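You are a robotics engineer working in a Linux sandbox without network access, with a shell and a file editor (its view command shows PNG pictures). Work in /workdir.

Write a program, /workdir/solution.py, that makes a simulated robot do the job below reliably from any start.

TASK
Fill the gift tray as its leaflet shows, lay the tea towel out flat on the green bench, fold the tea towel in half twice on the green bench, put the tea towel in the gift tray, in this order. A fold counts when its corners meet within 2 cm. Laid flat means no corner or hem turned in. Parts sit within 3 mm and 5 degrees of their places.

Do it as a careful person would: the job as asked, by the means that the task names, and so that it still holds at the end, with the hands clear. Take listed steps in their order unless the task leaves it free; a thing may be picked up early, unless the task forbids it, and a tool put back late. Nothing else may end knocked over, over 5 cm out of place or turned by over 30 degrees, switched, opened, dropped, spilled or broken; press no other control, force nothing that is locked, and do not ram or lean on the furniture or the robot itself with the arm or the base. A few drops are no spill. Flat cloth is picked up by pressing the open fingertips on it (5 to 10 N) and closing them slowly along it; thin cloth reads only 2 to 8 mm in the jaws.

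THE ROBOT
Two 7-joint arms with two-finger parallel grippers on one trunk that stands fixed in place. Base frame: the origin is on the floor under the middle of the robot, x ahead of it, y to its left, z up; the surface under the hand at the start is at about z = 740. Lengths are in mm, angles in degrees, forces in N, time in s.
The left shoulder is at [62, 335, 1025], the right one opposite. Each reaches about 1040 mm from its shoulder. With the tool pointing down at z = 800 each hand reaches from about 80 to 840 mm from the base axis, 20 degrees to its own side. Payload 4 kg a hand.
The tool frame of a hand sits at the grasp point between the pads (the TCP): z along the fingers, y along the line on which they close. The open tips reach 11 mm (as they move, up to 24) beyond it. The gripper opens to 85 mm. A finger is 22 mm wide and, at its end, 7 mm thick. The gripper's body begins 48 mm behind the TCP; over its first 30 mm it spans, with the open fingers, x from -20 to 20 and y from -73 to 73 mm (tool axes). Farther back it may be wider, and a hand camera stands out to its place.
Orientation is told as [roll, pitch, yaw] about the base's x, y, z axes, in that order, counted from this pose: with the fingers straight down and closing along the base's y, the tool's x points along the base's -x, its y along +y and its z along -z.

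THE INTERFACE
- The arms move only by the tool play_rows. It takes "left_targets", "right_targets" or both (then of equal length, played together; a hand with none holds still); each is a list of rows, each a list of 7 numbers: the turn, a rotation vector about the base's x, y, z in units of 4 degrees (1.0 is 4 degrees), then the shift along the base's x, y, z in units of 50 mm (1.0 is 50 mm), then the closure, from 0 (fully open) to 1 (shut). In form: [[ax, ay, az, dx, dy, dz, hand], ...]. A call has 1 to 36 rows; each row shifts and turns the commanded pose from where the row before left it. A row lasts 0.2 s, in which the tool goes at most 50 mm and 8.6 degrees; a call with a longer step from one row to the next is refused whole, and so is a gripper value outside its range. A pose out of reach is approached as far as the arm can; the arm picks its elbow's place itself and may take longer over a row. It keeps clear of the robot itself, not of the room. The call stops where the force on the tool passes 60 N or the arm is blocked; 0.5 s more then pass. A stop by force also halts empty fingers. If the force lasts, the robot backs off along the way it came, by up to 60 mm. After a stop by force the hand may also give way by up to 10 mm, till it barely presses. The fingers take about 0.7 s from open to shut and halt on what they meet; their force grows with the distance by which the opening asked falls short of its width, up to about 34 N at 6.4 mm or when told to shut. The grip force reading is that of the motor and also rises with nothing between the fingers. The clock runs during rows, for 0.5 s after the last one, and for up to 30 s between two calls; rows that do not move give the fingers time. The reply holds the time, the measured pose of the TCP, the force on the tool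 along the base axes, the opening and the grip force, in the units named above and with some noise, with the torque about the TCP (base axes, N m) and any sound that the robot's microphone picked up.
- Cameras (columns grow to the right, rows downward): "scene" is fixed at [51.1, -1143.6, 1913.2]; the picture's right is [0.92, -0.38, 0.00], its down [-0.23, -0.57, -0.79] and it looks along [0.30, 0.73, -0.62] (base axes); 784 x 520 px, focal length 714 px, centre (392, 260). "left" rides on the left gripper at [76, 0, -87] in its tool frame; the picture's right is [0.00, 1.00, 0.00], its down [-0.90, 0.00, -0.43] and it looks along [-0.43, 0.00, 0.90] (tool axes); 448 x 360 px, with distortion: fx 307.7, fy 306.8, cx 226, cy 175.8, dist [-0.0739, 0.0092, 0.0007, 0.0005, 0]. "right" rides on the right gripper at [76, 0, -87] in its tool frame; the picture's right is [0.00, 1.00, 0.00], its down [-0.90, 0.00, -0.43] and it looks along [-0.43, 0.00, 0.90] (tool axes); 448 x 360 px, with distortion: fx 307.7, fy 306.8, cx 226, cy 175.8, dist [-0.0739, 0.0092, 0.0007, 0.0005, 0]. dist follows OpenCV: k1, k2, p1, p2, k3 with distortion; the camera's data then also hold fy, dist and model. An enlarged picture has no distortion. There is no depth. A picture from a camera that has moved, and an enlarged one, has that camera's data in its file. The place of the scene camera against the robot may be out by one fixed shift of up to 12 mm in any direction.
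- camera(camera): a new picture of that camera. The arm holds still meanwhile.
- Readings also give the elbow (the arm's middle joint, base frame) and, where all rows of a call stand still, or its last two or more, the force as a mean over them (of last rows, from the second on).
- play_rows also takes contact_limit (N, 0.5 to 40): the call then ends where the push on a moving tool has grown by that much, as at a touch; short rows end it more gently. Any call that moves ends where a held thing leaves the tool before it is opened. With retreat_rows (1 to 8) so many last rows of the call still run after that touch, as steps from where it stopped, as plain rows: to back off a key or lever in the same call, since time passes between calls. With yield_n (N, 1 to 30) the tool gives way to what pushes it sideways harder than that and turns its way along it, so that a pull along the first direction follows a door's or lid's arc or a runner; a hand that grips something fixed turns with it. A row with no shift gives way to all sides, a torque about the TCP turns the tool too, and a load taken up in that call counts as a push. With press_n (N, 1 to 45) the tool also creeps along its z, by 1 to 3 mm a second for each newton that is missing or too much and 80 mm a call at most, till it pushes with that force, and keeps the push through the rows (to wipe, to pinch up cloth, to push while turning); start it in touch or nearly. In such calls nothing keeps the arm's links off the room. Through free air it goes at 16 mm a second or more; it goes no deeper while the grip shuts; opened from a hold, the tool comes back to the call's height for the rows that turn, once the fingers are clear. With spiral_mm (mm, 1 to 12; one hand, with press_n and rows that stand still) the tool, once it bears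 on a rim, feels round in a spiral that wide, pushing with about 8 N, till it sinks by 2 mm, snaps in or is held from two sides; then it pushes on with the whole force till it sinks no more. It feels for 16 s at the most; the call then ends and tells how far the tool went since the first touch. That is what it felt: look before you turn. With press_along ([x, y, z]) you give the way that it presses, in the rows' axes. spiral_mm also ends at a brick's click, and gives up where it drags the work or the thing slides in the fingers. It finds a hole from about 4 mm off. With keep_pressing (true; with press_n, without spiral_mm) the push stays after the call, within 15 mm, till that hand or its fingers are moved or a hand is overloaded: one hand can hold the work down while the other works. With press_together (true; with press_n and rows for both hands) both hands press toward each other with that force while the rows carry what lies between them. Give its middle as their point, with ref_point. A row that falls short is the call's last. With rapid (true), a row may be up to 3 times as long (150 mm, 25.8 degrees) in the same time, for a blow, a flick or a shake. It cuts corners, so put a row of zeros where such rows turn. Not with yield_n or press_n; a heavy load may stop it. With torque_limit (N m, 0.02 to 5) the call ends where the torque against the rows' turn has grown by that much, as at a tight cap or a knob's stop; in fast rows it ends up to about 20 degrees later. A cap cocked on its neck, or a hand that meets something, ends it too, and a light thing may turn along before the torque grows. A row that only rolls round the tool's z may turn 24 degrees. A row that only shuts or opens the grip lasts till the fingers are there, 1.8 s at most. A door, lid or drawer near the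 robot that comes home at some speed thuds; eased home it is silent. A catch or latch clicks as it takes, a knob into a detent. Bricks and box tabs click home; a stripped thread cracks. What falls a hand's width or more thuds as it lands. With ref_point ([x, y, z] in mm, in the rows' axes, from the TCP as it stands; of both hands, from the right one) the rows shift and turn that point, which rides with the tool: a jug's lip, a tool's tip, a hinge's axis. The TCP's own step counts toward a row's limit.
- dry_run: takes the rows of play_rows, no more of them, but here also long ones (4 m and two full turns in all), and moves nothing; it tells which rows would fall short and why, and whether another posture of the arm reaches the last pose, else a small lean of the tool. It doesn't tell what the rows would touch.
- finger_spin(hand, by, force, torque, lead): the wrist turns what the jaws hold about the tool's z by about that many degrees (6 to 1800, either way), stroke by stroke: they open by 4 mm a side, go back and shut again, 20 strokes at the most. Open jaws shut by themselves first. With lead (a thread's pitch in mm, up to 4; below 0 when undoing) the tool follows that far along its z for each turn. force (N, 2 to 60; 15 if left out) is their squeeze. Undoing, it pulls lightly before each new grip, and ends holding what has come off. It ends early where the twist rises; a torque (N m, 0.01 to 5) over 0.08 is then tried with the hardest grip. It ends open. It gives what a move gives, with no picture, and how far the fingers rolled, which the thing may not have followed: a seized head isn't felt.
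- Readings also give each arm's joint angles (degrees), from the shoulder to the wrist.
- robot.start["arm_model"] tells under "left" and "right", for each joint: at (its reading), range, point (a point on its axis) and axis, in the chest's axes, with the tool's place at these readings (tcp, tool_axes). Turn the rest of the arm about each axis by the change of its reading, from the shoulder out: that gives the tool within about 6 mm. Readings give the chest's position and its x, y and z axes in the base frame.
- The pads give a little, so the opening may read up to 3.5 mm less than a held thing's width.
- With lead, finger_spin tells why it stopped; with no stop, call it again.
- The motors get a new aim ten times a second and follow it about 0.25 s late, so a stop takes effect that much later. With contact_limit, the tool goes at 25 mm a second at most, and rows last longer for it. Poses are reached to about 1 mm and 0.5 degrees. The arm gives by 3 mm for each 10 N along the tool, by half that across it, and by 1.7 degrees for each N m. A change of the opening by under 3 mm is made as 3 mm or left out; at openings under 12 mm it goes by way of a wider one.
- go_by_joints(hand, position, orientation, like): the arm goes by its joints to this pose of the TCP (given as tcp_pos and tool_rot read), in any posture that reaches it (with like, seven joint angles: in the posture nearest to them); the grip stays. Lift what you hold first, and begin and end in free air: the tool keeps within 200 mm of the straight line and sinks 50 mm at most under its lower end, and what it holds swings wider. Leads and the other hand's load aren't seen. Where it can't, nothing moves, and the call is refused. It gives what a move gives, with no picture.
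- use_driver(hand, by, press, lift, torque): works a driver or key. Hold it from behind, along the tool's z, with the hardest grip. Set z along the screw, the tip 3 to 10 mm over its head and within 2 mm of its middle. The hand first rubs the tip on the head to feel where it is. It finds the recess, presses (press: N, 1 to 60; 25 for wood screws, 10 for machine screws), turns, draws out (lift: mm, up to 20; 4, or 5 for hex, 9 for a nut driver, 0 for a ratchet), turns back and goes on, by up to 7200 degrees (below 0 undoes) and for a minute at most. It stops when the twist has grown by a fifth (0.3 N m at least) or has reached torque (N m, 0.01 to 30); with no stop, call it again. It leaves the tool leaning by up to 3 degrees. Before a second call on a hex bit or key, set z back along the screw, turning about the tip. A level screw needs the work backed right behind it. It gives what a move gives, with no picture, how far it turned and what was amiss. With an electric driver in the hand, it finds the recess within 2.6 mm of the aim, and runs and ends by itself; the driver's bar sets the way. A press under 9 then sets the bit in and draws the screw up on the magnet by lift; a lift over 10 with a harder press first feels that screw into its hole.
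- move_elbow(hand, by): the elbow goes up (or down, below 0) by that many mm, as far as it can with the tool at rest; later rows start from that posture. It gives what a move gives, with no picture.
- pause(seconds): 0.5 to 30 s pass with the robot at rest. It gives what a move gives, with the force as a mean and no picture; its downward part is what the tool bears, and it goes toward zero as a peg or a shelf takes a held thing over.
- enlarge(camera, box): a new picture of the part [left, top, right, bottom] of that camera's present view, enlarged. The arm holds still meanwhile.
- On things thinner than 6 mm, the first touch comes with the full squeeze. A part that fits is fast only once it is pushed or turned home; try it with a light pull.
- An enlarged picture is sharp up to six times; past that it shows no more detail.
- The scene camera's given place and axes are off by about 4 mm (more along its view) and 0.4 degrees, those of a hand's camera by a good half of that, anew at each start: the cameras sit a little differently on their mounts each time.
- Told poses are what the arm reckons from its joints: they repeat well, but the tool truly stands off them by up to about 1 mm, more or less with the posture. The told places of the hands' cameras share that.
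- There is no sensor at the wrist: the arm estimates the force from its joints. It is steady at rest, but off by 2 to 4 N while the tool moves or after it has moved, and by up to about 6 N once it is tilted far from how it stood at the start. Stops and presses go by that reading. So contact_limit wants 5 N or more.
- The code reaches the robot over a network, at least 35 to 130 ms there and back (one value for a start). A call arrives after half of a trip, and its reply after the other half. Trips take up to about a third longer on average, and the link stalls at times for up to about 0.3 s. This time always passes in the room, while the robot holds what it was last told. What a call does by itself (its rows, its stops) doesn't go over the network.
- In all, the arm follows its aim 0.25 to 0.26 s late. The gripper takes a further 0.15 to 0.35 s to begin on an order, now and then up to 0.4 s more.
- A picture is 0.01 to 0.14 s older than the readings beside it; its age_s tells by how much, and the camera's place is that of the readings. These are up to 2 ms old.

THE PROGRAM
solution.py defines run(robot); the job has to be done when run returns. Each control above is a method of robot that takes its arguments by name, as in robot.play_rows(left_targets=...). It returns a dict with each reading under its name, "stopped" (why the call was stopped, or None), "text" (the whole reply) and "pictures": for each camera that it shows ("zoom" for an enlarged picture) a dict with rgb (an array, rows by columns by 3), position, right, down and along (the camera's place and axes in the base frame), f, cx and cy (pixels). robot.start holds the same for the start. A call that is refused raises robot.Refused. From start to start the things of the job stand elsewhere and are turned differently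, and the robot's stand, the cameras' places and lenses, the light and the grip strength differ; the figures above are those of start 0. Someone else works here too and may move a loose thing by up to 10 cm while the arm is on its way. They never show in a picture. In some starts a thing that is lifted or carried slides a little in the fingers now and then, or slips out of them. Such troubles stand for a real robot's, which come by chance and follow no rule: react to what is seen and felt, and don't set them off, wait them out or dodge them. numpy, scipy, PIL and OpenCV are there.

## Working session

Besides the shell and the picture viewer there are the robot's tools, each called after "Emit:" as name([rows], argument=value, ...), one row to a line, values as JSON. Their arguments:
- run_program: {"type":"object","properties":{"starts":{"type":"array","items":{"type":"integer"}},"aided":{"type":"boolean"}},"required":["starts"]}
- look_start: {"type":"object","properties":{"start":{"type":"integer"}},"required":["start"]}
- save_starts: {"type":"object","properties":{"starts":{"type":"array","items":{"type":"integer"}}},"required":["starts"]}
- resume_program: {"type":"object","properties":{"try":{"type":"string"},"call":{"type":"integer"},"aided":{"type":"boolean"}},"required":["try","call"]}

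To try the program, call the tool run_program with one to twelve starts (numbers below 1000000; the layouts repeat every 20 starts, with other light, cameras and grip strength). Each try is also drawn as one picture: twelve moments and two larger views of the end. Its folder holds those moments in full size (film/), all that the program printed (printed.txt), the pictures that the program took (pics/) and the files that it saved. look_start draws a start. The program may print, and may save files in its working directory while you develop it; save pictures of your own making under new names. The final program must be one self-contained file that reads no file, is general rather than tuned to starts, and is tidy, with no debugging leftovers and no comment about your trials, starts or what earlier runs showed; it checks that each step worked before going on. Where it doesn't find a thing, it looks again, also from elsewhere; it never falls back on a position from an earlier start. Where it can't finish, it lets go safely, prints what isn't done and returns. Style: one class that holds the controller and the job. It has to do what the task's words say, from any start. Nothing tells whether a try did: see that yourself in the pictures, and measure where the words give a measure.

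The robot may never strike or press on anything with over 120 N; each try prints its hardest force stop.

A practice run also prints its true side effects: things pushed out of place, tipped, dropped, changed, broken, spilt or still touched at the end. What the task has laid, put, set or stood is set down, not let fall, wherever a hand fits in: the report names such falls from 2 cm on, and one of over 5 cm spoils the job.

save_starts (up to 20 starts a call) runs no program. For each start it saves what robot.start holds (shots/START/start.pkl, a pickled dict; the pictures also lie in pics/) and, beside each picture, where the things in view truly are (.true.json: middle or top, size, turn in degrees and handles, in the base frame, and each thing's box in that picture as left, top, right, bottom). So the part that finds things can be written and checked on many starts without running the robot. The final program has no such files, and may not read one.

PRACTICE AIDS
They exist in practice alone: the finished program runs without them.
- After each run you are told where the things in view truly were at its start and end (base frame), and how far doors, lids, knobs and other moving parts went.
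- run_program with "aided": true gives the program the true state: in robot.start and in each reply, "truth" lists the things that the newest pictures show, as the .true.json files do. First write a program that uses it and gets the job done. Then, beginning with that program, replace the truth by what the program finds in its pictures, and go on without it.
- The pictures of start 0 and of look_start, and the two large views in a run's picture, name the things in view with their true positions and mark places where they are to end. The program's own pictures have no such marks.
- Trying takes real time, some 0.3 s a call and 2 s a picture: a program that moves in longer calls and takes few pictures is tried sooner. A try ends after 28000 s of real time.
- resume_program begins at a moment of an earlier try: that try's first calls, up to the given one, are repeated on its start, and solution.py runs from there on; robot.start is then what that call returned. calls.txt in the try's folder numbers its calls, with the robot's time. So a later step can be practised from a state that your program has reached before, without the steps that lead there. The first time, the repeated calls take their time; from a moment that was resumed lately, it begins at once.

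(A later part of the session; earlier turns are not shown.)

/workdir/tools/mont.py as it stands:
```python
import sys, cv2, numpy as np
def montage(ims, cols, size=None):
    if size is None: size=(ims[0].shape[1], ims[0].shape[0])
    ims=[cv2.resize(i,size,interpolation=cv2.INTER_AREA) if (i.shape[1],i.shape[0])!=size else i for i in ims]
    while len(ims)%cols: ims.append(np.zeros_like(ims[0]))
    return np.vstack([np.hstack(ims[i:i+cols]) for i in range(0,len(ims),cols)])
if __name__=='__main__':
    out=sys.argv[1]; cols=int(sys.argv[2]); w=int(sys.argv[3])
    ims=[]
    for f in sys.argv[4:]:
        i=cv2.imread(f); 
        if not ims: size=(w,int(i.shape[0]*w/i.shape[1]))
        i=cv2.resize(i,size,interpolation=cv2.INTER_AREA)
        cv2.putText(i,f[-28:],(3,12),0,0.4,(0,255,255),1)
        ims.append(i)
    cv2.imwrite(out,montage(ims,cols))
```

View /workdir/view/7.png

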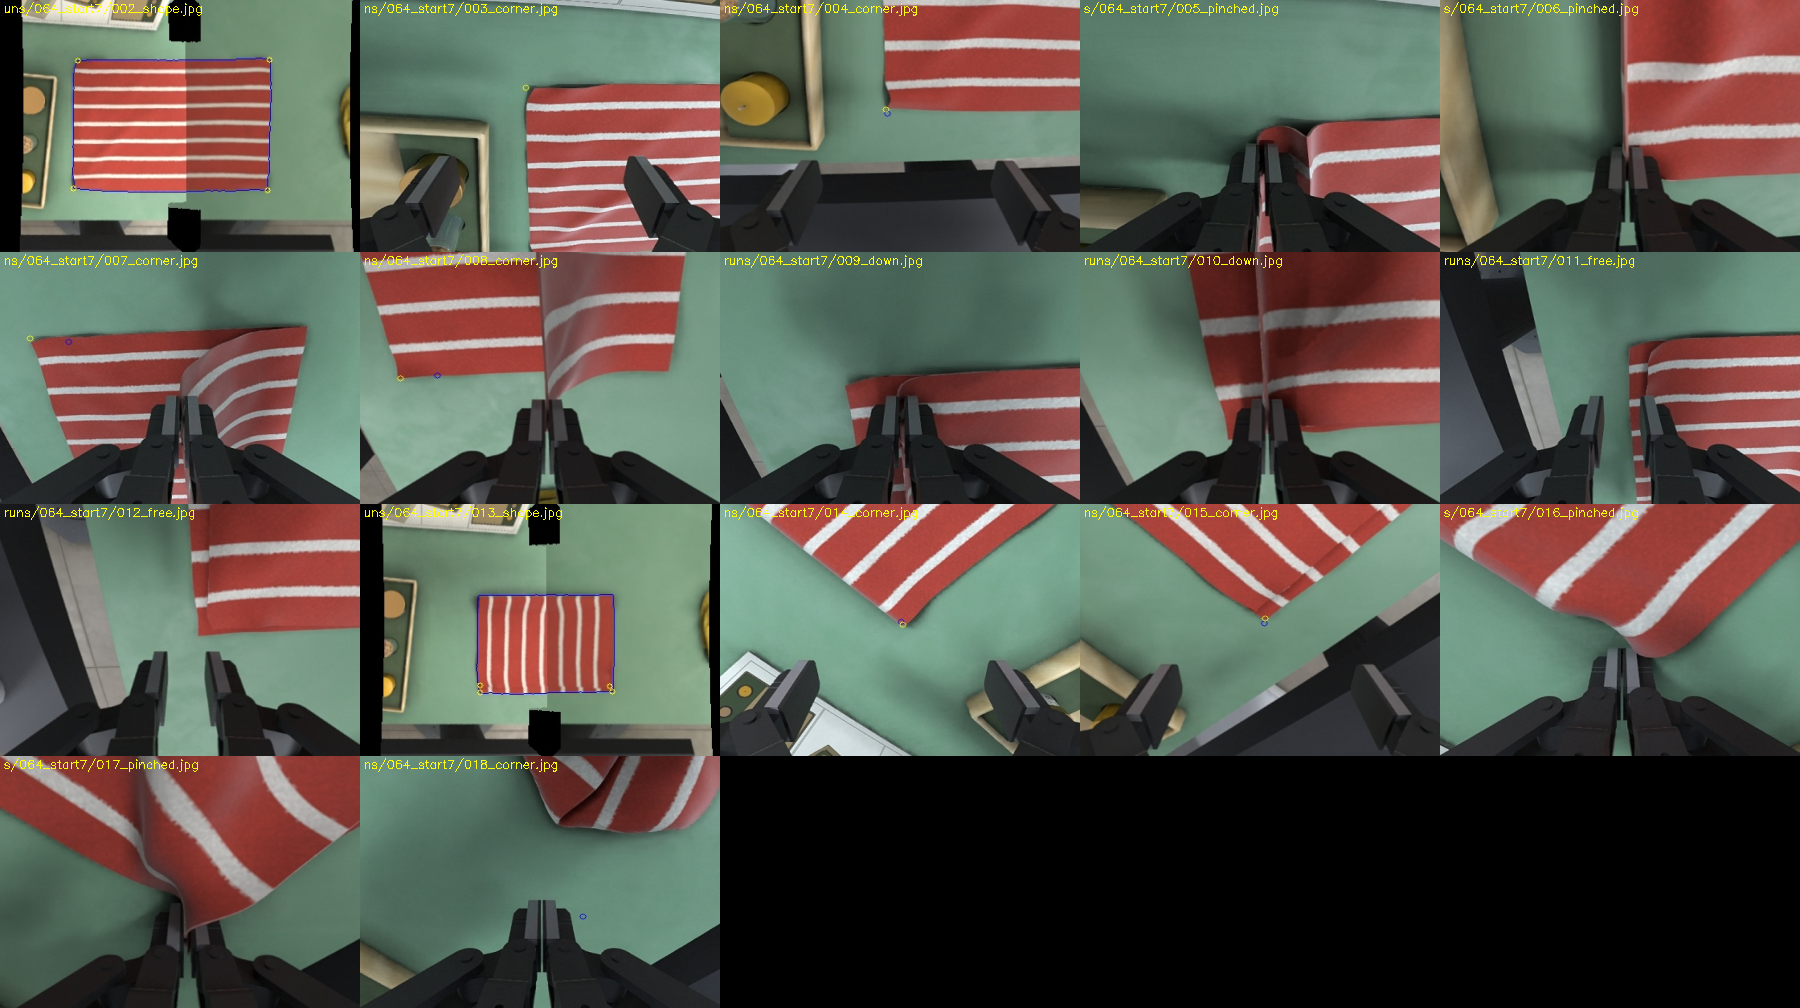

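```bash
cd /workdir && cat dev/10_head.py dev/20_arms.py dev/dbg.py; cat exp/m5.py exp/all.py; ls runs/064_start7 runs/064_start7/film
```

```text
"""Fill the gift tray, then spread the tea towel, fold it twice and lay it in the tray.

Lengths are in mm and angles in degrees, in the robot's base frame. A hand's attitude is
(yaw, tilt, lean): a turn about the vertical, about the line on which the fingers close and
across that line. All seeing is done with the cameras on the hands.
"""
import contextlib
import itertools
from collections import namedtuple

import cv2
import numpy as np
from scipy import ndimage, optimize
from scipy.spatial.transform import Rotation

JOBS = ("fill the gift tray", "lay the tea towel out flat", "fold the tea towel twice", "put the tea towel in the tray")

BENCH = 740.0
HANDS = ("left", "right")
SIDE = {"left": 1.0, "right": -1.0}
SHOULDER = {"left": np.array([62.0, 335.0, 1025.0]), "right": np.array([62.0, -335.0, 1025.0])}
CAMERA = np.array([76.0, 0.0, -87.0])  # in the tool frame
CAMERA_PITCH = 25.5
WRIST = 309.0  # from the TCP back to the wrist's bend
FULL_OPENING = 85.0
TIP_FRONT = 8.7  # where the camera sees the fingertips' rounded front edge, along the tool's x
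HOME = {  # position, attitude and joint angles
    "left": ((450.0, 240.0, 1110.0), (90.0, 0.0, 0.0), (22.0, 11.0, 12.0, 84.0, -2.0, 85.0, 77.0)),
    "right": ((470.0, -170.0, 1110.0), (-90.0, 0.0, 0.0), (24.0, 16.0, 0.0, 78.0, 0.0, 86.0, 66.0)),
}
DOWN = np.diag([-1.0, 1.0, -1.0])
UP = np.array([0.0, 0.0, 1.0])
AHEAD = np.array([1.0, 0.0])

# The map of the bench: cell [i, j] lies at MAP_ORIGIN + CELL * (i, j).
MAP_ORIGIN, MAP_SHAPE, CELL = np.array([140.0, -720.0]), (430, 690), 2.0

# A tint is (log red/green, log blue/green) less that of the bench.
WOOD = (0.38, -0.08)

# rings: (radius, depth under the top) of the edges seen from above; grip: how far the
# fingertips come down the side; spot: radius and depth of the patch that has the tint.
Part = namedtuple("Part", "radius height grip rings tint spot")
PARTS = {
    "tin": Part(25.0, 42.0, 19.0, ((25.0, 0.0),), (0.26, 0.10), (22.0, 3.0)),
    "lid": Part(28.5, 12.0, 9.0, ((28.0, 0.3),), (0.50, -0.30), (26.0, 0.0)),
    "jar": Part(17.0, 58.0, 24.0, ((17.0, 0.3), (14.5, 0.3)), (0.85, 0.14), (9.0, 12.0)),
    "cork": Part(16.5, 22.0, 9.0, ((16.2, 0.3), (16.5, 11.0)), (0.45, -0.12), (14.0, 3.0)),
    "votive": Part(20.0, 40.0, 21.0, ((20.0, 0.0),), (0.46, -0.82), (18.0, 10.0)),
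}

# The tray's first axis points from its middle to the insert with the wells.
TRAY_HALF, TRAY_HEIGHT, TRAY_FLOOR, INSERT_TOP, INSERT_EDGE = 140.0, 30.0, 4.0, 22.0, 60.0
WELLS = {"tin": ((97.0, 81.0), 26.3), "jar": ((97.0, -4.5), 17.7), "votive": ((97.0, -85.0), 21.2)}
CHAMFER = 1.6
COMPARTMENT = (-38.0, 0.0), (188.0, 264.0)  # the free room beside the insert: middle and size

# The leaflet's steps: a part, the well it goes to, and for a closure the part that it is pressed on.
STEPS = (("tin", "tin", None), ("lid", "tin", "tin"), ("jar", "jar", None), ("cork", "jar", "jar"), ("votive", "votive", None))
SEAT = {"tin": 8.0, "lid": 41.0, "jar": 8.0, "cork": 56.0, "votive": 8.0}  # each part's foot over the bench when it is home

LENGTH, WIDTH = 434.0, 290.0  # the towel
DIAGONAL_TRAIL = 305.0  # a towel that is dragged by a corner trails at least this far behind the hand
# The towel's outline after 0, 1 and 2 folds: its least and its greatest size across and along x, and how blunt a corner may be.
OUTLINES = (((423.0, 280.0), (446.0, 301.0), 11.0), ((281.0, 204.0), (308.0, 230.0), 15.0), ((200.0, 118.0), (238.0, 162.0), 26.0))
INSET = 24.0  # how far from a corner the towel is held
LAYER = 2.0  # the cloth's thickness

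# corners: near left, far left, far right, near right; left and ahead: the ways that its sides run.
Shape = namedtuple("Shape", "mask points stripes corners left ahead")
# A pinch this far in from a corner; the fingers stand this wide open and close along across. With no depth, the
# corner's tip lies between them. Else one finger starts on the bench and the other this deep in from a hem.
Grip = namedtuple("Grip", "corner outward inset across width depth roll", defaults=(0.0, 0.0))


class Failed(Exception):
    """A step that could not be done."""


class GiftTrayJob:
    def __init__(self, robot):
        self.robot = robot
        self.state = robot.start
        self.closure = {hand: 0.0 for hand in HANDS}
        self.mount_error = {hand: np.zeros(3) for hand in HANDS}
        self.bench_tint = {}
        self.grid = MAP_ORIGIN + CELL * np.stack(np.indices(MAP_SHAPE), -1)
        self.places = {}
        self.placed = []
        self.load = np.zeros((0, 3))
        self.clicked = False
        self.tray = None
        self.heights = None
        self.heap = None
        self.front = None
        self.back = None
        self.zone = None
        self.spot = None
        self.steps = []
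        self.done = []

    # ------------------------------------------------------------------ moving

    def call(self, control, **arguments):
        reply = getattr(self.robot, control)(**arguments)
        if "left_tcp_pos" in reply:
            self.state = reply
            self.clicked |= any(word in str(reply.get("heard", "")) for word in ("snap", "click"))
        return reply

    def position(self, hand):
        return np.array(self.state[hand + "_tcp_pos"], float)

    def axes(self, hand):
        return Rotation.from_euler("xyz", self.state[hand + "_tool_rot"], degrees=True).as_matrix() @ DOWN

    def attitude(self, hand):
        return np.array(self.state[hand + "_tool_rot"][::-1], float)

    def opening(self, hand):
        return self.state[hand + "_opening"]

    @staticmethod
    def axes_of(attitude):
        return Rotation.from_euler("xyz", np.asarray(attitude, float)[..., ::-1], degrees=True).as_matrix() @ DOWN

    @staticmethod
    def wrap(angle):
        return (angle + 180.0) % 360.0 - 180.0

    @staticmethod
    def heading(vector):
        return np.degrees(np.arctan2(vector[1], vector[0]))

    @staticmethod
    def direction(angle):
        return np.array([np.cos(np.radians(angle)), np.sin(np.radians(angle))])

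    @staticmethod
    def unit(vector):
        return np.asarray(vector, float) / max(np.linalg.norm(vector), 1e-9)

    @staticmethod
    def leftward(vector):
        return np.array([-vector[1], vector[0]], float)

    @staticmethod
    def at(point, height):
        return np.array([point[0], point[1], height], float)

    @staticmethod
    def other(hand):
        return "right" if hand == "left" else "left"

    def tip(self, hand):
        """Where the shut fingertips are."""
        return self.position(hand) + self.tip_length(0.0) * self.axes(hand)[:, 2]

    def pose(self, tip, attitude, opening=0.0):
        """The pose that has the middle between the fingertips at this point."""
        return np.asarray(tip, float) - self.tip_length(opening) * self.axes_of(attitude)[:, 2], np.asarray(attitude, float)

    def leaning(self, yaw, lean):
        """The attitude of a hand whose wrist leans from over the fingertips; lean is a level vector as long as the angle."""
        turn = Rotation.from_rotvec(self.at(self.leftward(lean), 0.0), degrees=True)
        return (turn * Rotation.from_euler("z", yaw, degrees=True)).as_euler("xyz", degrees=True)[::-1]

    def upright(self, hand):
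        """A hand's attitude as the yaw and the lean that leaning takes."""
        axes = self.axes(hand)
        lean = -self.unit(axes[:2, 2]) * np.degrees(np.arccos(min(-axes[2, 2], 1.0)))
        return self.heading(-(self.axes_of(self.leaning(0.0, -lean)) @ DOWN @ axes)[:, 0]), lean

    def free_yaw(self, hand, position, yaw):
        """The yaw counted from the middle of the range that the last joint has at this place."""
        middle = self.heading(position[:2] - SHOULDER[hand][:2]) + (192.0 if hand == "left" else -192.0)
        return self.wrap(yaw - middle)

    def yaw_change(self, hand, position, yaw):
        """The turn that leads to this yaw at this place and keeps the last joint in its range."""
        here, now = self.position(hand), self.attitude(hand)[0]
        swing = self.wrap(self.heading(position[:2] - SHOULDER[hand][:2]) - self.heading(here[:2] - SHOULDER[hand][:2]))
        joint = self.state[hand + "_joint angles"][6] * (-1.0 if hand == "left" else 1.0)
        turns = self.wrap(yaw - now) + np.array([0.0, -360.0, 360.0])
        return turns[np.argmin(np.maximum(np.abs(joint + turns - swing), 160.0) + 0.01 * np.abs(turns))]

    def reaches(self, hand, position, attitude):
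        """Whether the arm has this pose well within its range."""
        wrist = position - WRIST * self.axes_of(attitude)[:, 2] - SHOULDER[hand]
        return 258.0 < np.linalg.norm(wrist) < 715.0 and abs(self.free_yaw(hand, position, attitude[0])) < 145.0

    def play(self, paths, still=0, **options):
        """Takes each hand through its list of (position, attitude) poses, one pose a row."""
        rows = {}
        for hand, path in paths.items():
            position, axes, rows[hand] = self.position(hand), self.axes(hand), []
            for target, attitude in path:
                turned = self.axes_of(attitude)
                turn = np.degrees(Rotation.from_matrix(turned @ axes.T).as_rotvec())
                rows[hand].append([*(turn / 4.0), *((target - position) / 50.0), self.closure[hand]])
                position, axes = target, turned
            rows[hand] += [[0.0] * 6 + [self.closure[hand]]] * still
        return self.play_rows(rows, **options)

    def play_rows(self, rows, **options):
        count = len(next(iter(rows.values())))
        size = int(np.ceil(count / np.ceil(count / 36)))
        for first in range(0, count, size):
            targets = {hand + "_targets": np.array(part[first:first + size], float).tolist() for hand, part in rows.items()}
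            reply = self.call("play_rows", **targets, **options)
            if reply["stopped"]:
                break
        return reply

    def move(self, goals, step=45.0, still=0, **options):
        """Moves the hands together on straight lines; a goal is (position, attitude), None keeps either."""
        spans, count = {}, 1
        for hand, (position, attitude) in goals.items():
            here, now = self.position(hand), self.attitude(hand)
            position = here if position is None else np.asarray(position, float)
            turn = np.zeros(3)
            if attitude is not None:
                turn = np.array([self.yaw_change(hand, position, attitude[0]), *(np.array(attitude[1:]) - now[1:])])
            spans[hand] = here, position - here, now, turn
            sweep = np.hypot(abs(turn[0]) + 0.5 * abs(turn[2]), np.abs(turn[1:]).sum())
            count = max(count, int(np.ceil(max(np.linalg.norm(position - here) / step, sweep / 8.0))))
        parts = np.arange(1, count + 1) / count
        paths = {hand: [(here + part * shift, now + part * turn) for part in parts] for hand, (here, shift, now, turn) in spans.items()}
        return self.play(paths, still, **options)

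    def go(self, hand, position=None, attitude=None, **options):
        return self.move({hand: (position, attitude)}, **options)

    def shift(self, hand, by, **options):
        return self.go(hand, self.position(hand) + by, **options)

    def settle(self, *hands):
        return self.play({hand: [] for hand in hands}, still=2)

    def set_opening(self, hands, width, rows=1):
        """Takes the fingers to this width, in as many rows."""
        target = float(np.clip(1.0 - width / FULL_OPENING, 0.0, 1.0))
        steps = {hand: np.linspace(1.0 - min(self.opening(hand) / FULL_OPENING, 1.0), target, rows + 1)[1:] for hand in hands}
        self.closure.update({hand: target for hand in hands})
        return self.play_rows({hand: [[0.0] * 6 + [value] for value in steps[hand]] for hand in hands})


import json, pickle, time, traceback
np.set_printoptions(precision=1, suppress=True, linewidth=250)
class Dev(GiftTrayJob):
    shots = 2; press = 8; style = 0
    def __init__(self, robot):
        self.f = open('log.txt', 'w'); self.n = 0; self.truth = {}; self.t0 = time.time(); self.k = 0
        super().__init__(robot); self.take(robot.start)
    def take(self, r):
        for o in r.get('truth') or []:
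            self.truth[o['name'] + ('_top' if 'top' in o else '')] = o
    def note(self, *a):
        print('#', *a, file=self.f, flush=True)
    def call(self, control, **k):
        self.n += 1
        try: r = super().call(control, **k)
        except Exception as e:
            self.note('REFUSED', control, e); self.n -= 1; raise
        self.take(r)
        if 'left_tcp_pos' in r:
            hs = [h for h in HANDS if h + '_targets' in k or k.get('hand') == h] or HANDS
            o = {a: b for a, b in k.items() if 'targets' not in a}
            s = f"[{self.n} t{r['t']:.0f}] " + ('' if control == 'play_rows' else control + ' ') + (str(o) if o else '')
            for h in hs:
                s += f" {h[0].upper()} p{r[h+'_tcp_pos']} a{[round(v) for v in r[h+'_tool_rot'][::-1]]} F{r[h+'_wrist_force']} o{r[h+'_opening']} g{r[h+'_gripper_force']} j3={r[h+'_joint angles'][2]:.0f} j7={r[h+'_joint angles'][6]:.0f} ey={r[h+'_elbow'][1]:.0f}".replace(', ', ' ')
            extra = [l for l in r['text'].split('\n') if not l.startswith(('t:', 'left_', 'right_', 'chest', 'left joints', 'right joints'))]
            print(s, ' | '.join(extra), file=self.f, flush=True)
        return r
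    def dump(self, name, obj):
        self.k += 1; pickle.dump(obj, open(f'{self.k:03d}_{name}.pkl', 'wb'))
    def show(self, name, im):
        self.k += 1; cv2.imwrite(f'{self.k:03d}_{name}.jpg', np.clip(im, 0, 255).astype(np.uint8)[:, :, ::-1]); self.note('saved', f'{self.k:03d}_{name}')
    def true_towel(self):
        if not self.truth: return None
        t = self.truth.get('tea towel')
        if t: self.note('TRUE towel', np.array(t['own_corners']).astype(int).tolist(), t['lies_open'], t['top_z']); return np.array(t['own_corners'])
def run(robot):
    j = Dev(robot)
    try: experiment(j)
    except Exception: j.note(traceback.format_exc()); print('CRASH', traceback.format_exc()[-300:])
    j.note('real time', round(time.time() - j.t0))
def _debug_rings(self, picture, pts, share, score, args):
    self.dump('ring', ({k: v for k, v in picture.items() if k not in ('tint', 'free')}, args, self.mount_error, dict(self.truth))); self.k -= 1
    im = picture['rgb'].copy()
    im[picture['free'] < 0.5] //= 2
    for u, v in self.project(picture, pts[::2]):
        cv2.circle(im, (int(round(u)), int(round(v))), 1, (255, 0, 255), -1)
    cv2.putText(im, f'{share:.2f} {score:.2f}', (5, 350), 0, 0.6, (255, 255, 0), 2)
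    self.show('ring', im)
Dev.debug_rings = _debug_rings
NAMES = dict(zip(PARTS, ['candle tin', 'tin lid', 'match jar', 'jar cork', 'beeswax votive']))
def _true_part(self, name):
    o = self.truth.get(NAMES[name])
    if o: self.note('TRUE', name, o['centre'], o['foot_top_z'], 'tilt', o['tilt'], 'yaw', o['yaw'])
def _true_tray_frame(self, p):
    o = self.truth.get('gift tray')
    if not o: return None
    a = self.direction(o['yaw']); d = p[:2] - o['centre'][:2]
    return np.array([d @ a, d @ [-a[1], a[0]]])
Dev.true_part = _true_part; Dev.true_tray_frame = _true_tray_frame

def _resume(self):
    for h in HANDS: self.closure[h] = 1.0 if self.opening(h) < 12 else 1 - min(self.opening(h) / 85, 1)
Dev.resume = _resume
def _variant(self):
    import os
    for k in range(40):
        try: os.mkdir(f'/workdir/tmp_v/{k}'); return k
        except FileExistsError: continue
Dev.variant = _variant
def _true_line(self):
    t = self.truth.get('tea towel')
    if not t: return ''
    c = np.array(t['own_corners']); d = [round(np.linalg.norm(c[a] - c[b])) for a, b in ((0, 1), (3, 2), (0, 3), (1, 2), (0, 2), (1, 3))]
    return f"TRUE {c.astype(int).tolist()} open {t['lies_open']} top {t['top_z']:.0f} d {d}".replace(', ', ',')
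Dev.true_line = _true_line
def _rgb(t):
    g = np.exp(t[..., 2] + 5.0); return np.clip(np.dstack([g * np.exp(t[..., 0] - .23), g, g * np.exp(t[..., 1] - .21)]), 0, 255).astype(np.uint8)
def _debug_shape(self, pictures, tints, seen, mask):
    self.dump('shape', ([{k: v for k, v in p.items() if k not in ('tint', 'free')} for p in pictures], dict(self.truth), self.mount_error, self.bench_tint)); self.k -= 1
    im = _rgb(tints) * seen[..., None].astype(np.uint8)
    im[mask & ~ndimage.binary_erosion(mask)] = (0, 0, 255)
    t = self.truth.get('tea towel')
    for c in (t['own_corners'] if t else []):
        i, k = ((np.array(c[:2]) - MAP_ORIGIN) / CELL).round().astype(int); cv2.circle(im, (int(k), int(i)), 3, (255, 255, 0), 1)
    lo = 100 if not mask.any() or self.grid[mask][:, 1].mean() < 150 else 290
    self.show('shape', np.ascontiguousarray(im[10:290, lo:lo + 400][::-1, ::-1])); self.note('R view', self.true_line())
Dev.debug_shape = _debug_shape
def _debug_corner(self, picture, guess, corner):
    im = picture['rgb'].copy()
    for p, col in ((guess, (0, 0, 255)), (corner, (255, 255, 0))):
        if p is not None: cv2.circle(im, tuple(int(v) for v in self.project(picture, self.at(p, 743.0))), 4, col, 1)
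    self.show('corner', im)
    t = self.truth.get('tea towel'); near = None
    if t and corner is not None:
        c = np.array(t['own_corners']); near = (c - self.at(corner, 740))[np.argsort(np.linalg.norm(c[:, :2] - corner, axis=1))[:2]].round().tolist()
    self.note('corner', guess, corner, 'true minus seen', near)
Dev.debug_corner = _debug_corner
def _debug_held(self, what, hands):
    if self.truth:
        for h in list(hands)[:self.shots if what.split()[0] in ('down','free','packet') or self.steps[-1:] != ['diagonal'] else 0]: self.show(what.split()[0], self.call('camera', camera=h)['pictures'][h]['rgb'])
    self.note('R', what, self.n, [self.opening(h) for h in hands], [self.tip(h).round().astype(int).tolist() for h in hands], self.true_line())
Dev.debug_held = _debug_held
def _refind(self):
    self.resume(); self.survey(); self.placed = [s[0] for s in STEPS]; self.done = [JOBS[0]]
    for name, well, _ in STEPS: self.places[name] = self.at(self.tray_point(WELLS[well][0]), BENCH + SEAT[name] + PARTS[name].height)
Dev.refind = _refind
def experiment(j):
    j.refind(); j.plan_bench()
    j.fold_first(j.view_towel())
    shape=j.view_towel(); j.is_folded(shape,1); j.note('R HALF',j.n)
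    j.fold_second(shape)
    shape=j.view_towel(); j.is_folded(shape,2); j.note('R PACKET',j.n)
    j.put_in_tray(shape)
def experiment(j):
    j.style=j.variant()%6; j.note('R style',j.style)
    real=j.view_towel; n=[0]
    class Stop(Exception): pass
    def view():
        n[0]+=1
        if j.steps[-1:]==['tray']: raise Stop()
        shape=real()
        if n[0]>11 or (j.steps[-2:]==['fold','fold'] and not j.is_folded(shape,2) and j.put_in_tray(shape) is not None): raise Stop()
        return shape
    j.view_towel=view
    try: j.run()
    except Stop: pass
runs/064_start7:
001_survey.pkl
002_shape.jpg
002_shape.pkl
003_corner.jpg
004_corner.jpg
005_pinched.jpg
006_pinched.jpg
007_corner.jpg
008_corner.jpg
009_down.jpg
010_down.jpg
011_free.jpg
012_free.jpg
013_shape.jpg
013_shape.pkl
014_corner.jpg
015_corner.jpg
016_pinched.jpg
017_pinched.jpg
018_corner.jpg
calls.txt
film
film.png
log.txt
pics
printed.txt
solution.py

runs/064_start7/film:
00_372s.png
01_395s.png
02_395s.png
03_419s.png
04_419s.png
05_441s.png
06_441s.png
07_470s.png
08_470s.png
09_497s.png
10_497s.png
11_519s.png
```

```bash
cd /workdir && sed -n '/HALF/,$p' runs/064_start7/log.txt | cut -c1-330 | head -60; cat dev/20_arms.py | sed -n '/def set_opening/,$p' ; cat dev/40_room.py
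```

```text
# R HALF 56
[57 t470]  L p[501.4 1.6 969.2] a[45 0 0] F[3.8 2.3 -1.3] o85.2 g0.0 j3=-23 j7=88 ey=229 R p[310.7 3.2 969.3] a[135 0 0] F[-1.9 -1.2 1.6] o85.2 g0.0 j3=-58 j7=-125 ey=-285 
[58 t471]  L p[501.0 3.4 866.0] a[45 0 0] F[0.3 -2.2 0.1] o85.2 g0.0 j3=-22 j7=86 ey=214 R p[310.3 3.6 866.8] a[135 0 0] F[-0.3 0.4 1.1] o85.2 g0.0 j3=-50 j7=-132 ey=-251 
# saved 014_corner
# corner [514.1  15.8] [515.1  19.8] true minus seen [[-200.0, -9.0, 10.0], [-215.0, -8.0, 5.0]]
# saved 015_corner
# corner [297.8  16.5] [301.2  12. ] true minus seen [[-1.0, 0.0, 5.0], [14.0, -1.0, 10.0]]
[61 t473]  L p[502.4 6.5 791.6] a[45 0 0] F[0.9 -0.7 0.0] o69.1 g0.0 j3=-20 j7=85 ey=202 R p[313.5 -0.5 791.4] a[135 0 0] F[-0.7 -0.2 2.0] o69.1 g0.0 j3=-43 j7=-138 ey=-218 
[62 t474]  L p[502.3 7.5 761.0] a[45 0 0] F[2.0 0.0 0.2] o69.1 g0.0 j3=-19 j7=84 ey=193 R p[313.9 -0.7 761.5] a[135 0 0] F[-0.8 0.6 1.0] o69.1 g0.0 j3=-39 j7=-140 ey=-200 
[63 t475] {'press_n': 8, 'press_along': [0.0, 0.0, -1.0]} L p[503.0 7.3 756.2] a[45 0 0] F[0.7 1.4 7.4] o70.8 g2.6 j3=-19 j7=83 ey=191 R p[315.1 0.2 756.8] a[135 0 0] F[0.7 -0.1 7.7] o70.3 g2.0 j3=-38 j7=-141 ey=-196 
[64 t479] {'press_n': 8, 'press_along': [0.0, 0.0, -1.0]} L p[502.9 7.7 763.9] a[45 0 0] F[1.5 -1.5 0.5] o24.4 g0.2 j3=-19 j7=84 ey=195 R p[315.1 1.1 764.8] a[135 0 -1] F[-2.2 -0.1 2.8] o24.8 g0.0 j3=-38 j7=-140 ey=-199 stopped in row 5 (left hand): the held thing left the tool; the commanded pose is now the measured one
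[65 t485] {'press_n': 8, 'press_along': [0.0, 0.0, -1.0]} L p[503.4 7.1 763.8] a[45 0 0] F[0.4 0.0 8.8] o1.2 g0.8 j3=-19 j7=84 ey=195 R p[315.5 1.9 764.0] a[135 0 0] F[-0.9 2.5 7.1] o4.0 g3.4 j3=-38 j7=-140 ey=-199 
[66 t497] {'press_n': 8, 'press_along': [0.0, 0.0, -1.0]} L p[503.4 7.1 763.8] a[45 0 0] F[0.5 -0.1 8.8] o1.2 g0.6 j3=-20 j7=84 ey=195 R p[315.5 1.9 764.0] a[135 0 0] F[-0.9 2.0 7.0] o4.0 g2.7 j3=-38 j7=-140 ey=-198 
[67 t500]  R p[315.1 1.4 764.6] a[135 0 0] F[-0.4 0.2 -0.6] o3.1 g25.1 j3=-38 j7=-139 ey=-198 
# R again [(4.0, 2.7)] [(3.1, 25.1)]
# saved 016_pinched
# saved 017_pinched
# R pinched 69 [1.2, 3.1] [[503, 7, 740], [315, 1, 740]] TRUE [[301,-262,743],[311,6,760],[304,11,760],[287,-266,742]] open 0.46 top 778 d [269,278,15,9,274,274]
[70 t501]  L p[504.8 -2.8 805.7] a[45 0 0] F[3.2 -0.3 -0.1] o0.8 g0.0 j3=-21 j7=84 ey=200 R p[319.7 -9.1 807.6] a[135 0 0] F[-0.5 -1.1 -0.8] o3.1 g24.5 j3=-42 j7=-134 ey=-230 stopped in row 3 (left hand): the held thing left the tool; the commanded pose is now the measured one
[71 t502]  L p[512.1 -27.6 924.6] a[45 0 0] F[3.4 0.0 -0.9] o0.8 g0.0 j3=-23 j7=86 ey=204 R p[329.3 -33.1 924.1] a[135 0 0] F[-0.7 0.2 -0.1] o3.1 g25.1 j3=-53 j7=-120 ey=-297 
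[72 t507]  L p[390.0 -43.2 1081.3] a[133 0 0] F[1.8 1.1 0.5] o0.8 g0.0 j3=-6 j7=-4 ey=204 R p[390.5 -226.6 1080.5] a[-137 0 0] F[-0.5 -0.9 -1.2] o3.1 g25.0 j3=-100 j7=-16 ey=-497 
[73 t507] {'contact_limit': 6} L p[389.2 -41.6 1080.7] a[133 0 0] F[1.4 -0.1 0.3] o0.8 g0.1 j3=-7 j7=-3 ey=206 R p[389.9 -229.1 1081.5] a[-137 0 0] F[-0.8 0.0 -0.2] o3.1 g24.3 j3=-101 j7=-16 ey=-500 
# R stretched 188 73 [] [] TRUE [[471,-293,863],[384,-234,1077],[381,-239,1077],[458,-283,831]] open 0.11 top 1093 d [238,261,36,6,238,262]
[74 t510]  L p[208.6 -41.0 1069.7] a[130 -17 19] F[2.6 -0.8 -1.1] o0.8 g0.1 j3=-13 j7=-8 ey=221 R p[208.3 -229.2 1068.9] a[-134 -18 -18] F[-0.9 -1.3 0.8] o3.1 g24.7 j3=-107 j7=-24 ey=-521 
[75 t511]  L p[208.3 -41.5 998.7] a[130 -17 19] F[1.2 0.7 -0.6] o0.8 g0.0 j3=-13 j7=-4 ey=207 R p[207.8 -228.9 999.9] a[-134 -18 -18] F[-2.3 0.1 -0.5] o3.1 g24.8 j3=-100 j7=-24 ey=-521 
[76 t513]  L p[316.2 -41.6 939.4] a[132 -8 9] F[1.1 -0.8 0.0] o0.8 g0.0 j3=-9 j7=-2 ey=186 R p[316.0 -229.2 939.2] a[-136 -9 -8] F[-1.0 -0.9 0.5] o3.1 g24.0 j3=-89 j7=-23 ey=-511 
[77 t516]  L p[504.8 -41.0 908.9] a[132 0 0] F[0.4 -1.2 0.1] o0.8 g0.0 j3=-2 j7=7 ey=157 R p[505.1 -229.1 908.2] a[-137 0 0] F[-1.1 -0.2 -0.9] o3.1 g24.5 j3=-76 j7=-15 ey=-490 
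[78 t517]  L p[464.2 -40.4 883.7] a[132 0 0] F[1.0 0.0 3.1] o0.8 g0.0 j3=-2 j7=4 ey=155 R p[464.9 -229.2 884.2] a[-137 0 0] F[0.9 -0.4 0.6] o3.1 g24.7 j3=-76 j7=-21 ey=-498 
[79 t519]  L p[405.7 -42.0 841.3] a[132 0 0] F[2.0 -0.4 -1.5] o0.8 g0.0 j3=-3 j7=-1 ey=145 R p[405.4 -228.6 840.5] a[-137 0 0] F[-1.0 0.4 1.4] o3.1 g25.0 j3=-74 j7=-32 ey=-495 
# saved 018_corner
# corner [340.  -26.5] None true minus seen None
# Traceback (most recent call last):
  File "solution.py", line 1415, in run
    try: experiment(j)
         ~~~~~~~~~~^^^
  File "solution.py", line 1488, in experiment
    j.fold_second(shape)
    ~~~~~~~~~~~~~^^^^^^^
  File "solution.py", line 1273, in fold_second
    self.fold(shape, WIDTH, LENGTH / 2, 2, (18.0, 26.0, 0.0)[self.style % 3])
    ~~~~~~~~~^^^^^^^^^^^^^^^^^^^^^^^^^^^^^^^^^^^^^^^^^^^^^^^^^^^^^^^^^^^^^^^^
  File "solution.py", line 1299, in fold
    mates = {hand: self.find_corner(hand, mate, 70.0) for hand, mate in mates.items()}
                   ~~~~~~~~~~~~~~~~^^^^^^^^^^^^^^^^^^
  File "solution.py", line 989, in find_corner
    raise Failed("the towel was moved")
<run_path>.Failed: the towel was moved

# real time 433
    def set_opening(self, hands, width, rows=1):
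        """Takes the fingers to this width, in as many rows."""
        target = float(np.clip(1.0 - width / FULL_OPENING, 0.0, 1.0))
        steps = {hand: np.linspace(1.0 - min(self.opening(hand) / FULL_OPENING, 1.0), target, rows + 1)[1:] for hand in hands}
        self.closure.update({hand: target for hand in hands})
        return self.play_rows({hand: [[0.0] * 6 + [value] for value in steps[hand]] for hand in hands})

    # ------------------------------------------------------------------ keeping clear

    def outline(self, opening):
        """Points on the outside of a hand, its wrist and the part that it carries, in the tool frame."""
        half, tip = opening / 2, self.tip_length(opening)
        points = [[x, side * y, z] for side in (-1, 1) for x, y, z in (
            (11, half, tip), (-11, half, tip), (11, half + 8, tip), (-11, half + 8, tip), (0, half + 14, tip - 6),
            (17, half + 33, tip - 42), (-17, half + 33, tip - 42), (17, 70, -62), (-17, 70, -62), (0, 75, -90),
            (20, 12, -48), (-20, 12, -48), (-56, 20, -82), (-56, 20, -120), (68, 16, -94), (93, 16, -82),
            (101, 16, -103), (83, 48, -140))]
        for back, radius in ((105, 40), (200, 40), (310, 52)):
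            points += [[*(radius * self.direction(angle)), -back] for angle in range(0, 360, 45)]
        return np.vstack([points, self.load])

    def obstacles(self, near, skip=(), towel=True):
        """What stands around a place, as columns (x, y, top)."""
        heights = np.maximum(self.heights, BENCH + self.heap) if towel else self.heights.copy()
        for name, top in self.places.items():
            if name not in skip:
                inside = np.linalg.norm(self.grid - top[:2], axis=-1) < PARTS[name].radius + 2
                heights[inside] = np.maximum(heights[inside], top[2])
        grid, heights = self.grid[::2, ::2], ndimage.maximum_filter(heights, 2)[::2, ::2]
        keep = (heights > BENCH + 1) & (np.linalg.norm(grid - near[:2], axis=-1) < 230)
        return np.vstack([np.column_stack([grid[keep], heights[keep]]), [near[0], near[1], 0.0]]).astype(np.float32)

    def clearance(self, columns, position, attitude, opening):
        points = (position + self.outline(opening) @ self.axes_of(attitude).T).astype(np.float32)
        gaps = points[:, None] - columns[columns[:, 2] > points[:, 2].min() - 40]
        gaps[..., 2] = np.maximum(gaps[..., 2], 0.0)
        return float(np.sqrt((gaps ** 2).sum(axis=-1).min(initial=1600.0)))

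    def best_attitude(self, hand, point, reach, opening, tilts, skip=(), prefer=90.0):
        """The (merit, attitude) that leaves most room when the spot at reach along the fingers is at the point."""
        columns, options = self.obstacles(point, skip), [(-np.inf, None)]
        for tilt in tilts:
            for yaw in range(0, 360, 10):
                attitude = np.array([yaw, tilt, 0.0])
                position = point - reach * self.axes_of(attitude)[:, 2]
                if self.reaches(hand, position, attitude) and self.reaches(hand, position + 100 * UP, attitude):
                    room = min(self.clearance(columns, position, attitude, opening), 14.0)
                    options.append((room - 0.02 * abs(self.wrap(yaw - prefer)) - 0.2 * abs(tilt), attitude))
        return max(options, key=lambda option: option[0])

    def rise(self, height=930.0):
        """Lifts whichever hands are lower than this, straight up."""
        low = {hand: (self.at(self.position(hand), height), None) for hand in HANDS if self.position(hand)[2] < height - 5}
        if low:
            self.move(low)

    def raise_elbow(self):
        """Keeps the left elbow from sinking outward to the wall."""
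        if self.state["left_joint angles"][2] < -8.0:
            self.call("move_elbow", hand="left", by=120)

    def travel(self, hand, position, attitude, still=0, skip=()):
        """Goes up, across and down to a pose, by way of the bench's middle where the straight way is tight."""
        here, now = self.position(hand), self.attitude(hand)
        turn = np.array([self.yaw_change(hand, position, attitude[0]), attitude[1] - now[1], attitude[2] - now[2]])
        routes = []
        for lift in (0.0, 20.0, 40.0, 70.0, 110.0):
            level = max(here[2], position[2]) + lift
            start, end = (self.at(here, level), now), (self.at(position, level), now + turn)
            middle = self.at(np.clip((here[:2] + position[:2]) / 2, (400, -200), (480, 220)), level)
            routes += [[start, end], [start, (middle, now), (middle, now + turn), end]]
        rooms = []
        for route in routes:
            rooms.append(min(self.room_along(hand, first, second, skip) for first, second in zip(route, route[1:])))
            if rooms[-1] > 8.0:
                break
        self.note('travel', hand, position, attitude, np.array(rooms))  #DBG
        stops = [*routes[int(np.argmax(np.array(rooms) - 0.3 * np.arange(len(rooms))))], (position, attitude)]
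        stops = [stop for stop, before in zip(stops, [(here, now)] + stops)
                 if np.linalg.norm(stop[0] - before[0]) + np.abs(self.wrap(stop[1] - before[1])).sum() > 0.5] or stops[-1:]
        for number, stop in enumerate(stops, 1):
            reply = self.go(hand, *stop, still=still if number == len(stops) else 0)
            if reply["stopped"]:
                return False
        return True

    def room_along(self, hand, first, second, skip):
        count = 2 + int(np.linalg.norm(second[0] - first[0]) / 40 + abs(second[1][0] - first[1][0]) / 20)
        room = np.inf
        for part in np.linspace(0.0, 1.0, count):
            position, attitude = (a + part * (b - a) for a, b in zip(first, second))
            wrist = np.linalg.norm(position - WRIST * self.axes_of(attitude)[:, 2] - SHOULDER[hand])
            room = min(room, wrist - 245.0, self.clearance(self.obstacles(position, skip), position, attitude, self.opening(hand)))
        return room
```

```bash
cd /workdir && python3 tools/mont.py view/a.png 3 600 runs/064_start7/014_corner.jpg runs/064_start7/016_pinched.jpg runs/064_start7/017_pinched.jpg
```

```text
(no output)
```

View /workdir/view/a.png

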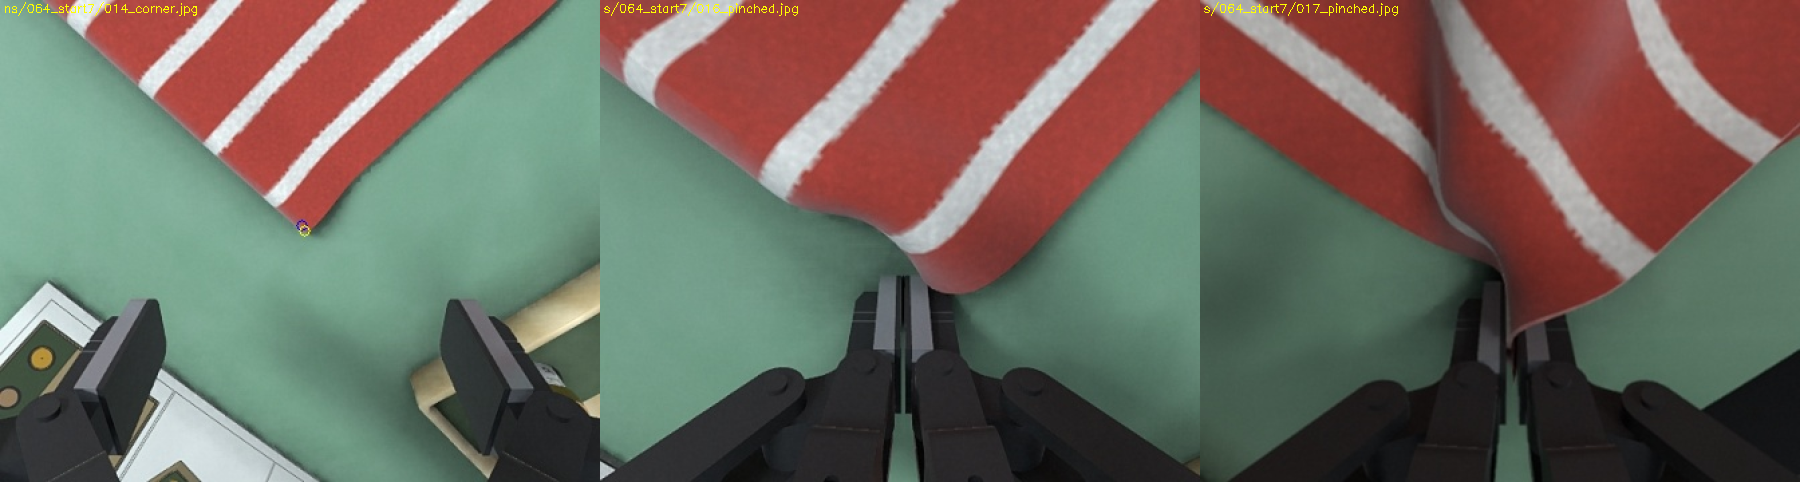

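```bash
cd /workdir && cat runs/06[0-4]*/log.txt | grep -v press_n | grep -oE ' o[0-9]\.[0-9] g[0-9.]+' | awk '{o=substr($1,2)+0; g=substr($2,2)+0; k=sprintf("%.1f", int(o*2)/2); b=(g<2)?0:(g<5)?1:(g<10)?2:(g<20)?3:4; c[k","b]++; ks[k]=1} END{for(k in ks) printf "%s %d %d %d %d %d\n", k, c[k",0"], c[k",1"], c[k",2"], c[k",3"], c[k",4"]}' | sort -n; tail -3 runs/064_start7/calls.txt; grep -n 'camera' runs/064_start7/calls.txt | tail -12 | cut -c1-100
```

```text
0.0 3 0 8 68 215
0.5 10 0 1 0 1
1.0 0 0 0 10 13
1.5 0 0 19 95 184
2.0 0 5 70 280 954
2.5 0 23 105 198 546
3.0 0 28 38 49 407
3.5 0 12 27 51 183
4.0 0 0 14 19 94
4.5 0 0 0 10 33
5.0 0 13 2 0 5
5.5 0 0 14 1 5
6.0 0 0 0 0 11
6.5 0 0 2 3 0
7.0 0 0 0 2 0
8.5 0 0 0 0 2
9.5 0 0 0 0 2
372 516.9 s play_rows
373 518.7 s play_rows
374 518.7 s camera
333:333 441.3 s camera
336:336 445.6 s camera
337:337 445.7 s camera
340:340 448.9 s camera
341:341 449.0 s camera
349:349 462.2 s camera
350:350 462.3 s camera
353:353 471.3 s camera
354:354 471.3 s camera
362:362 499.8 s camera
363:363 499.8 s camera
374:374 518.7 s camera
```

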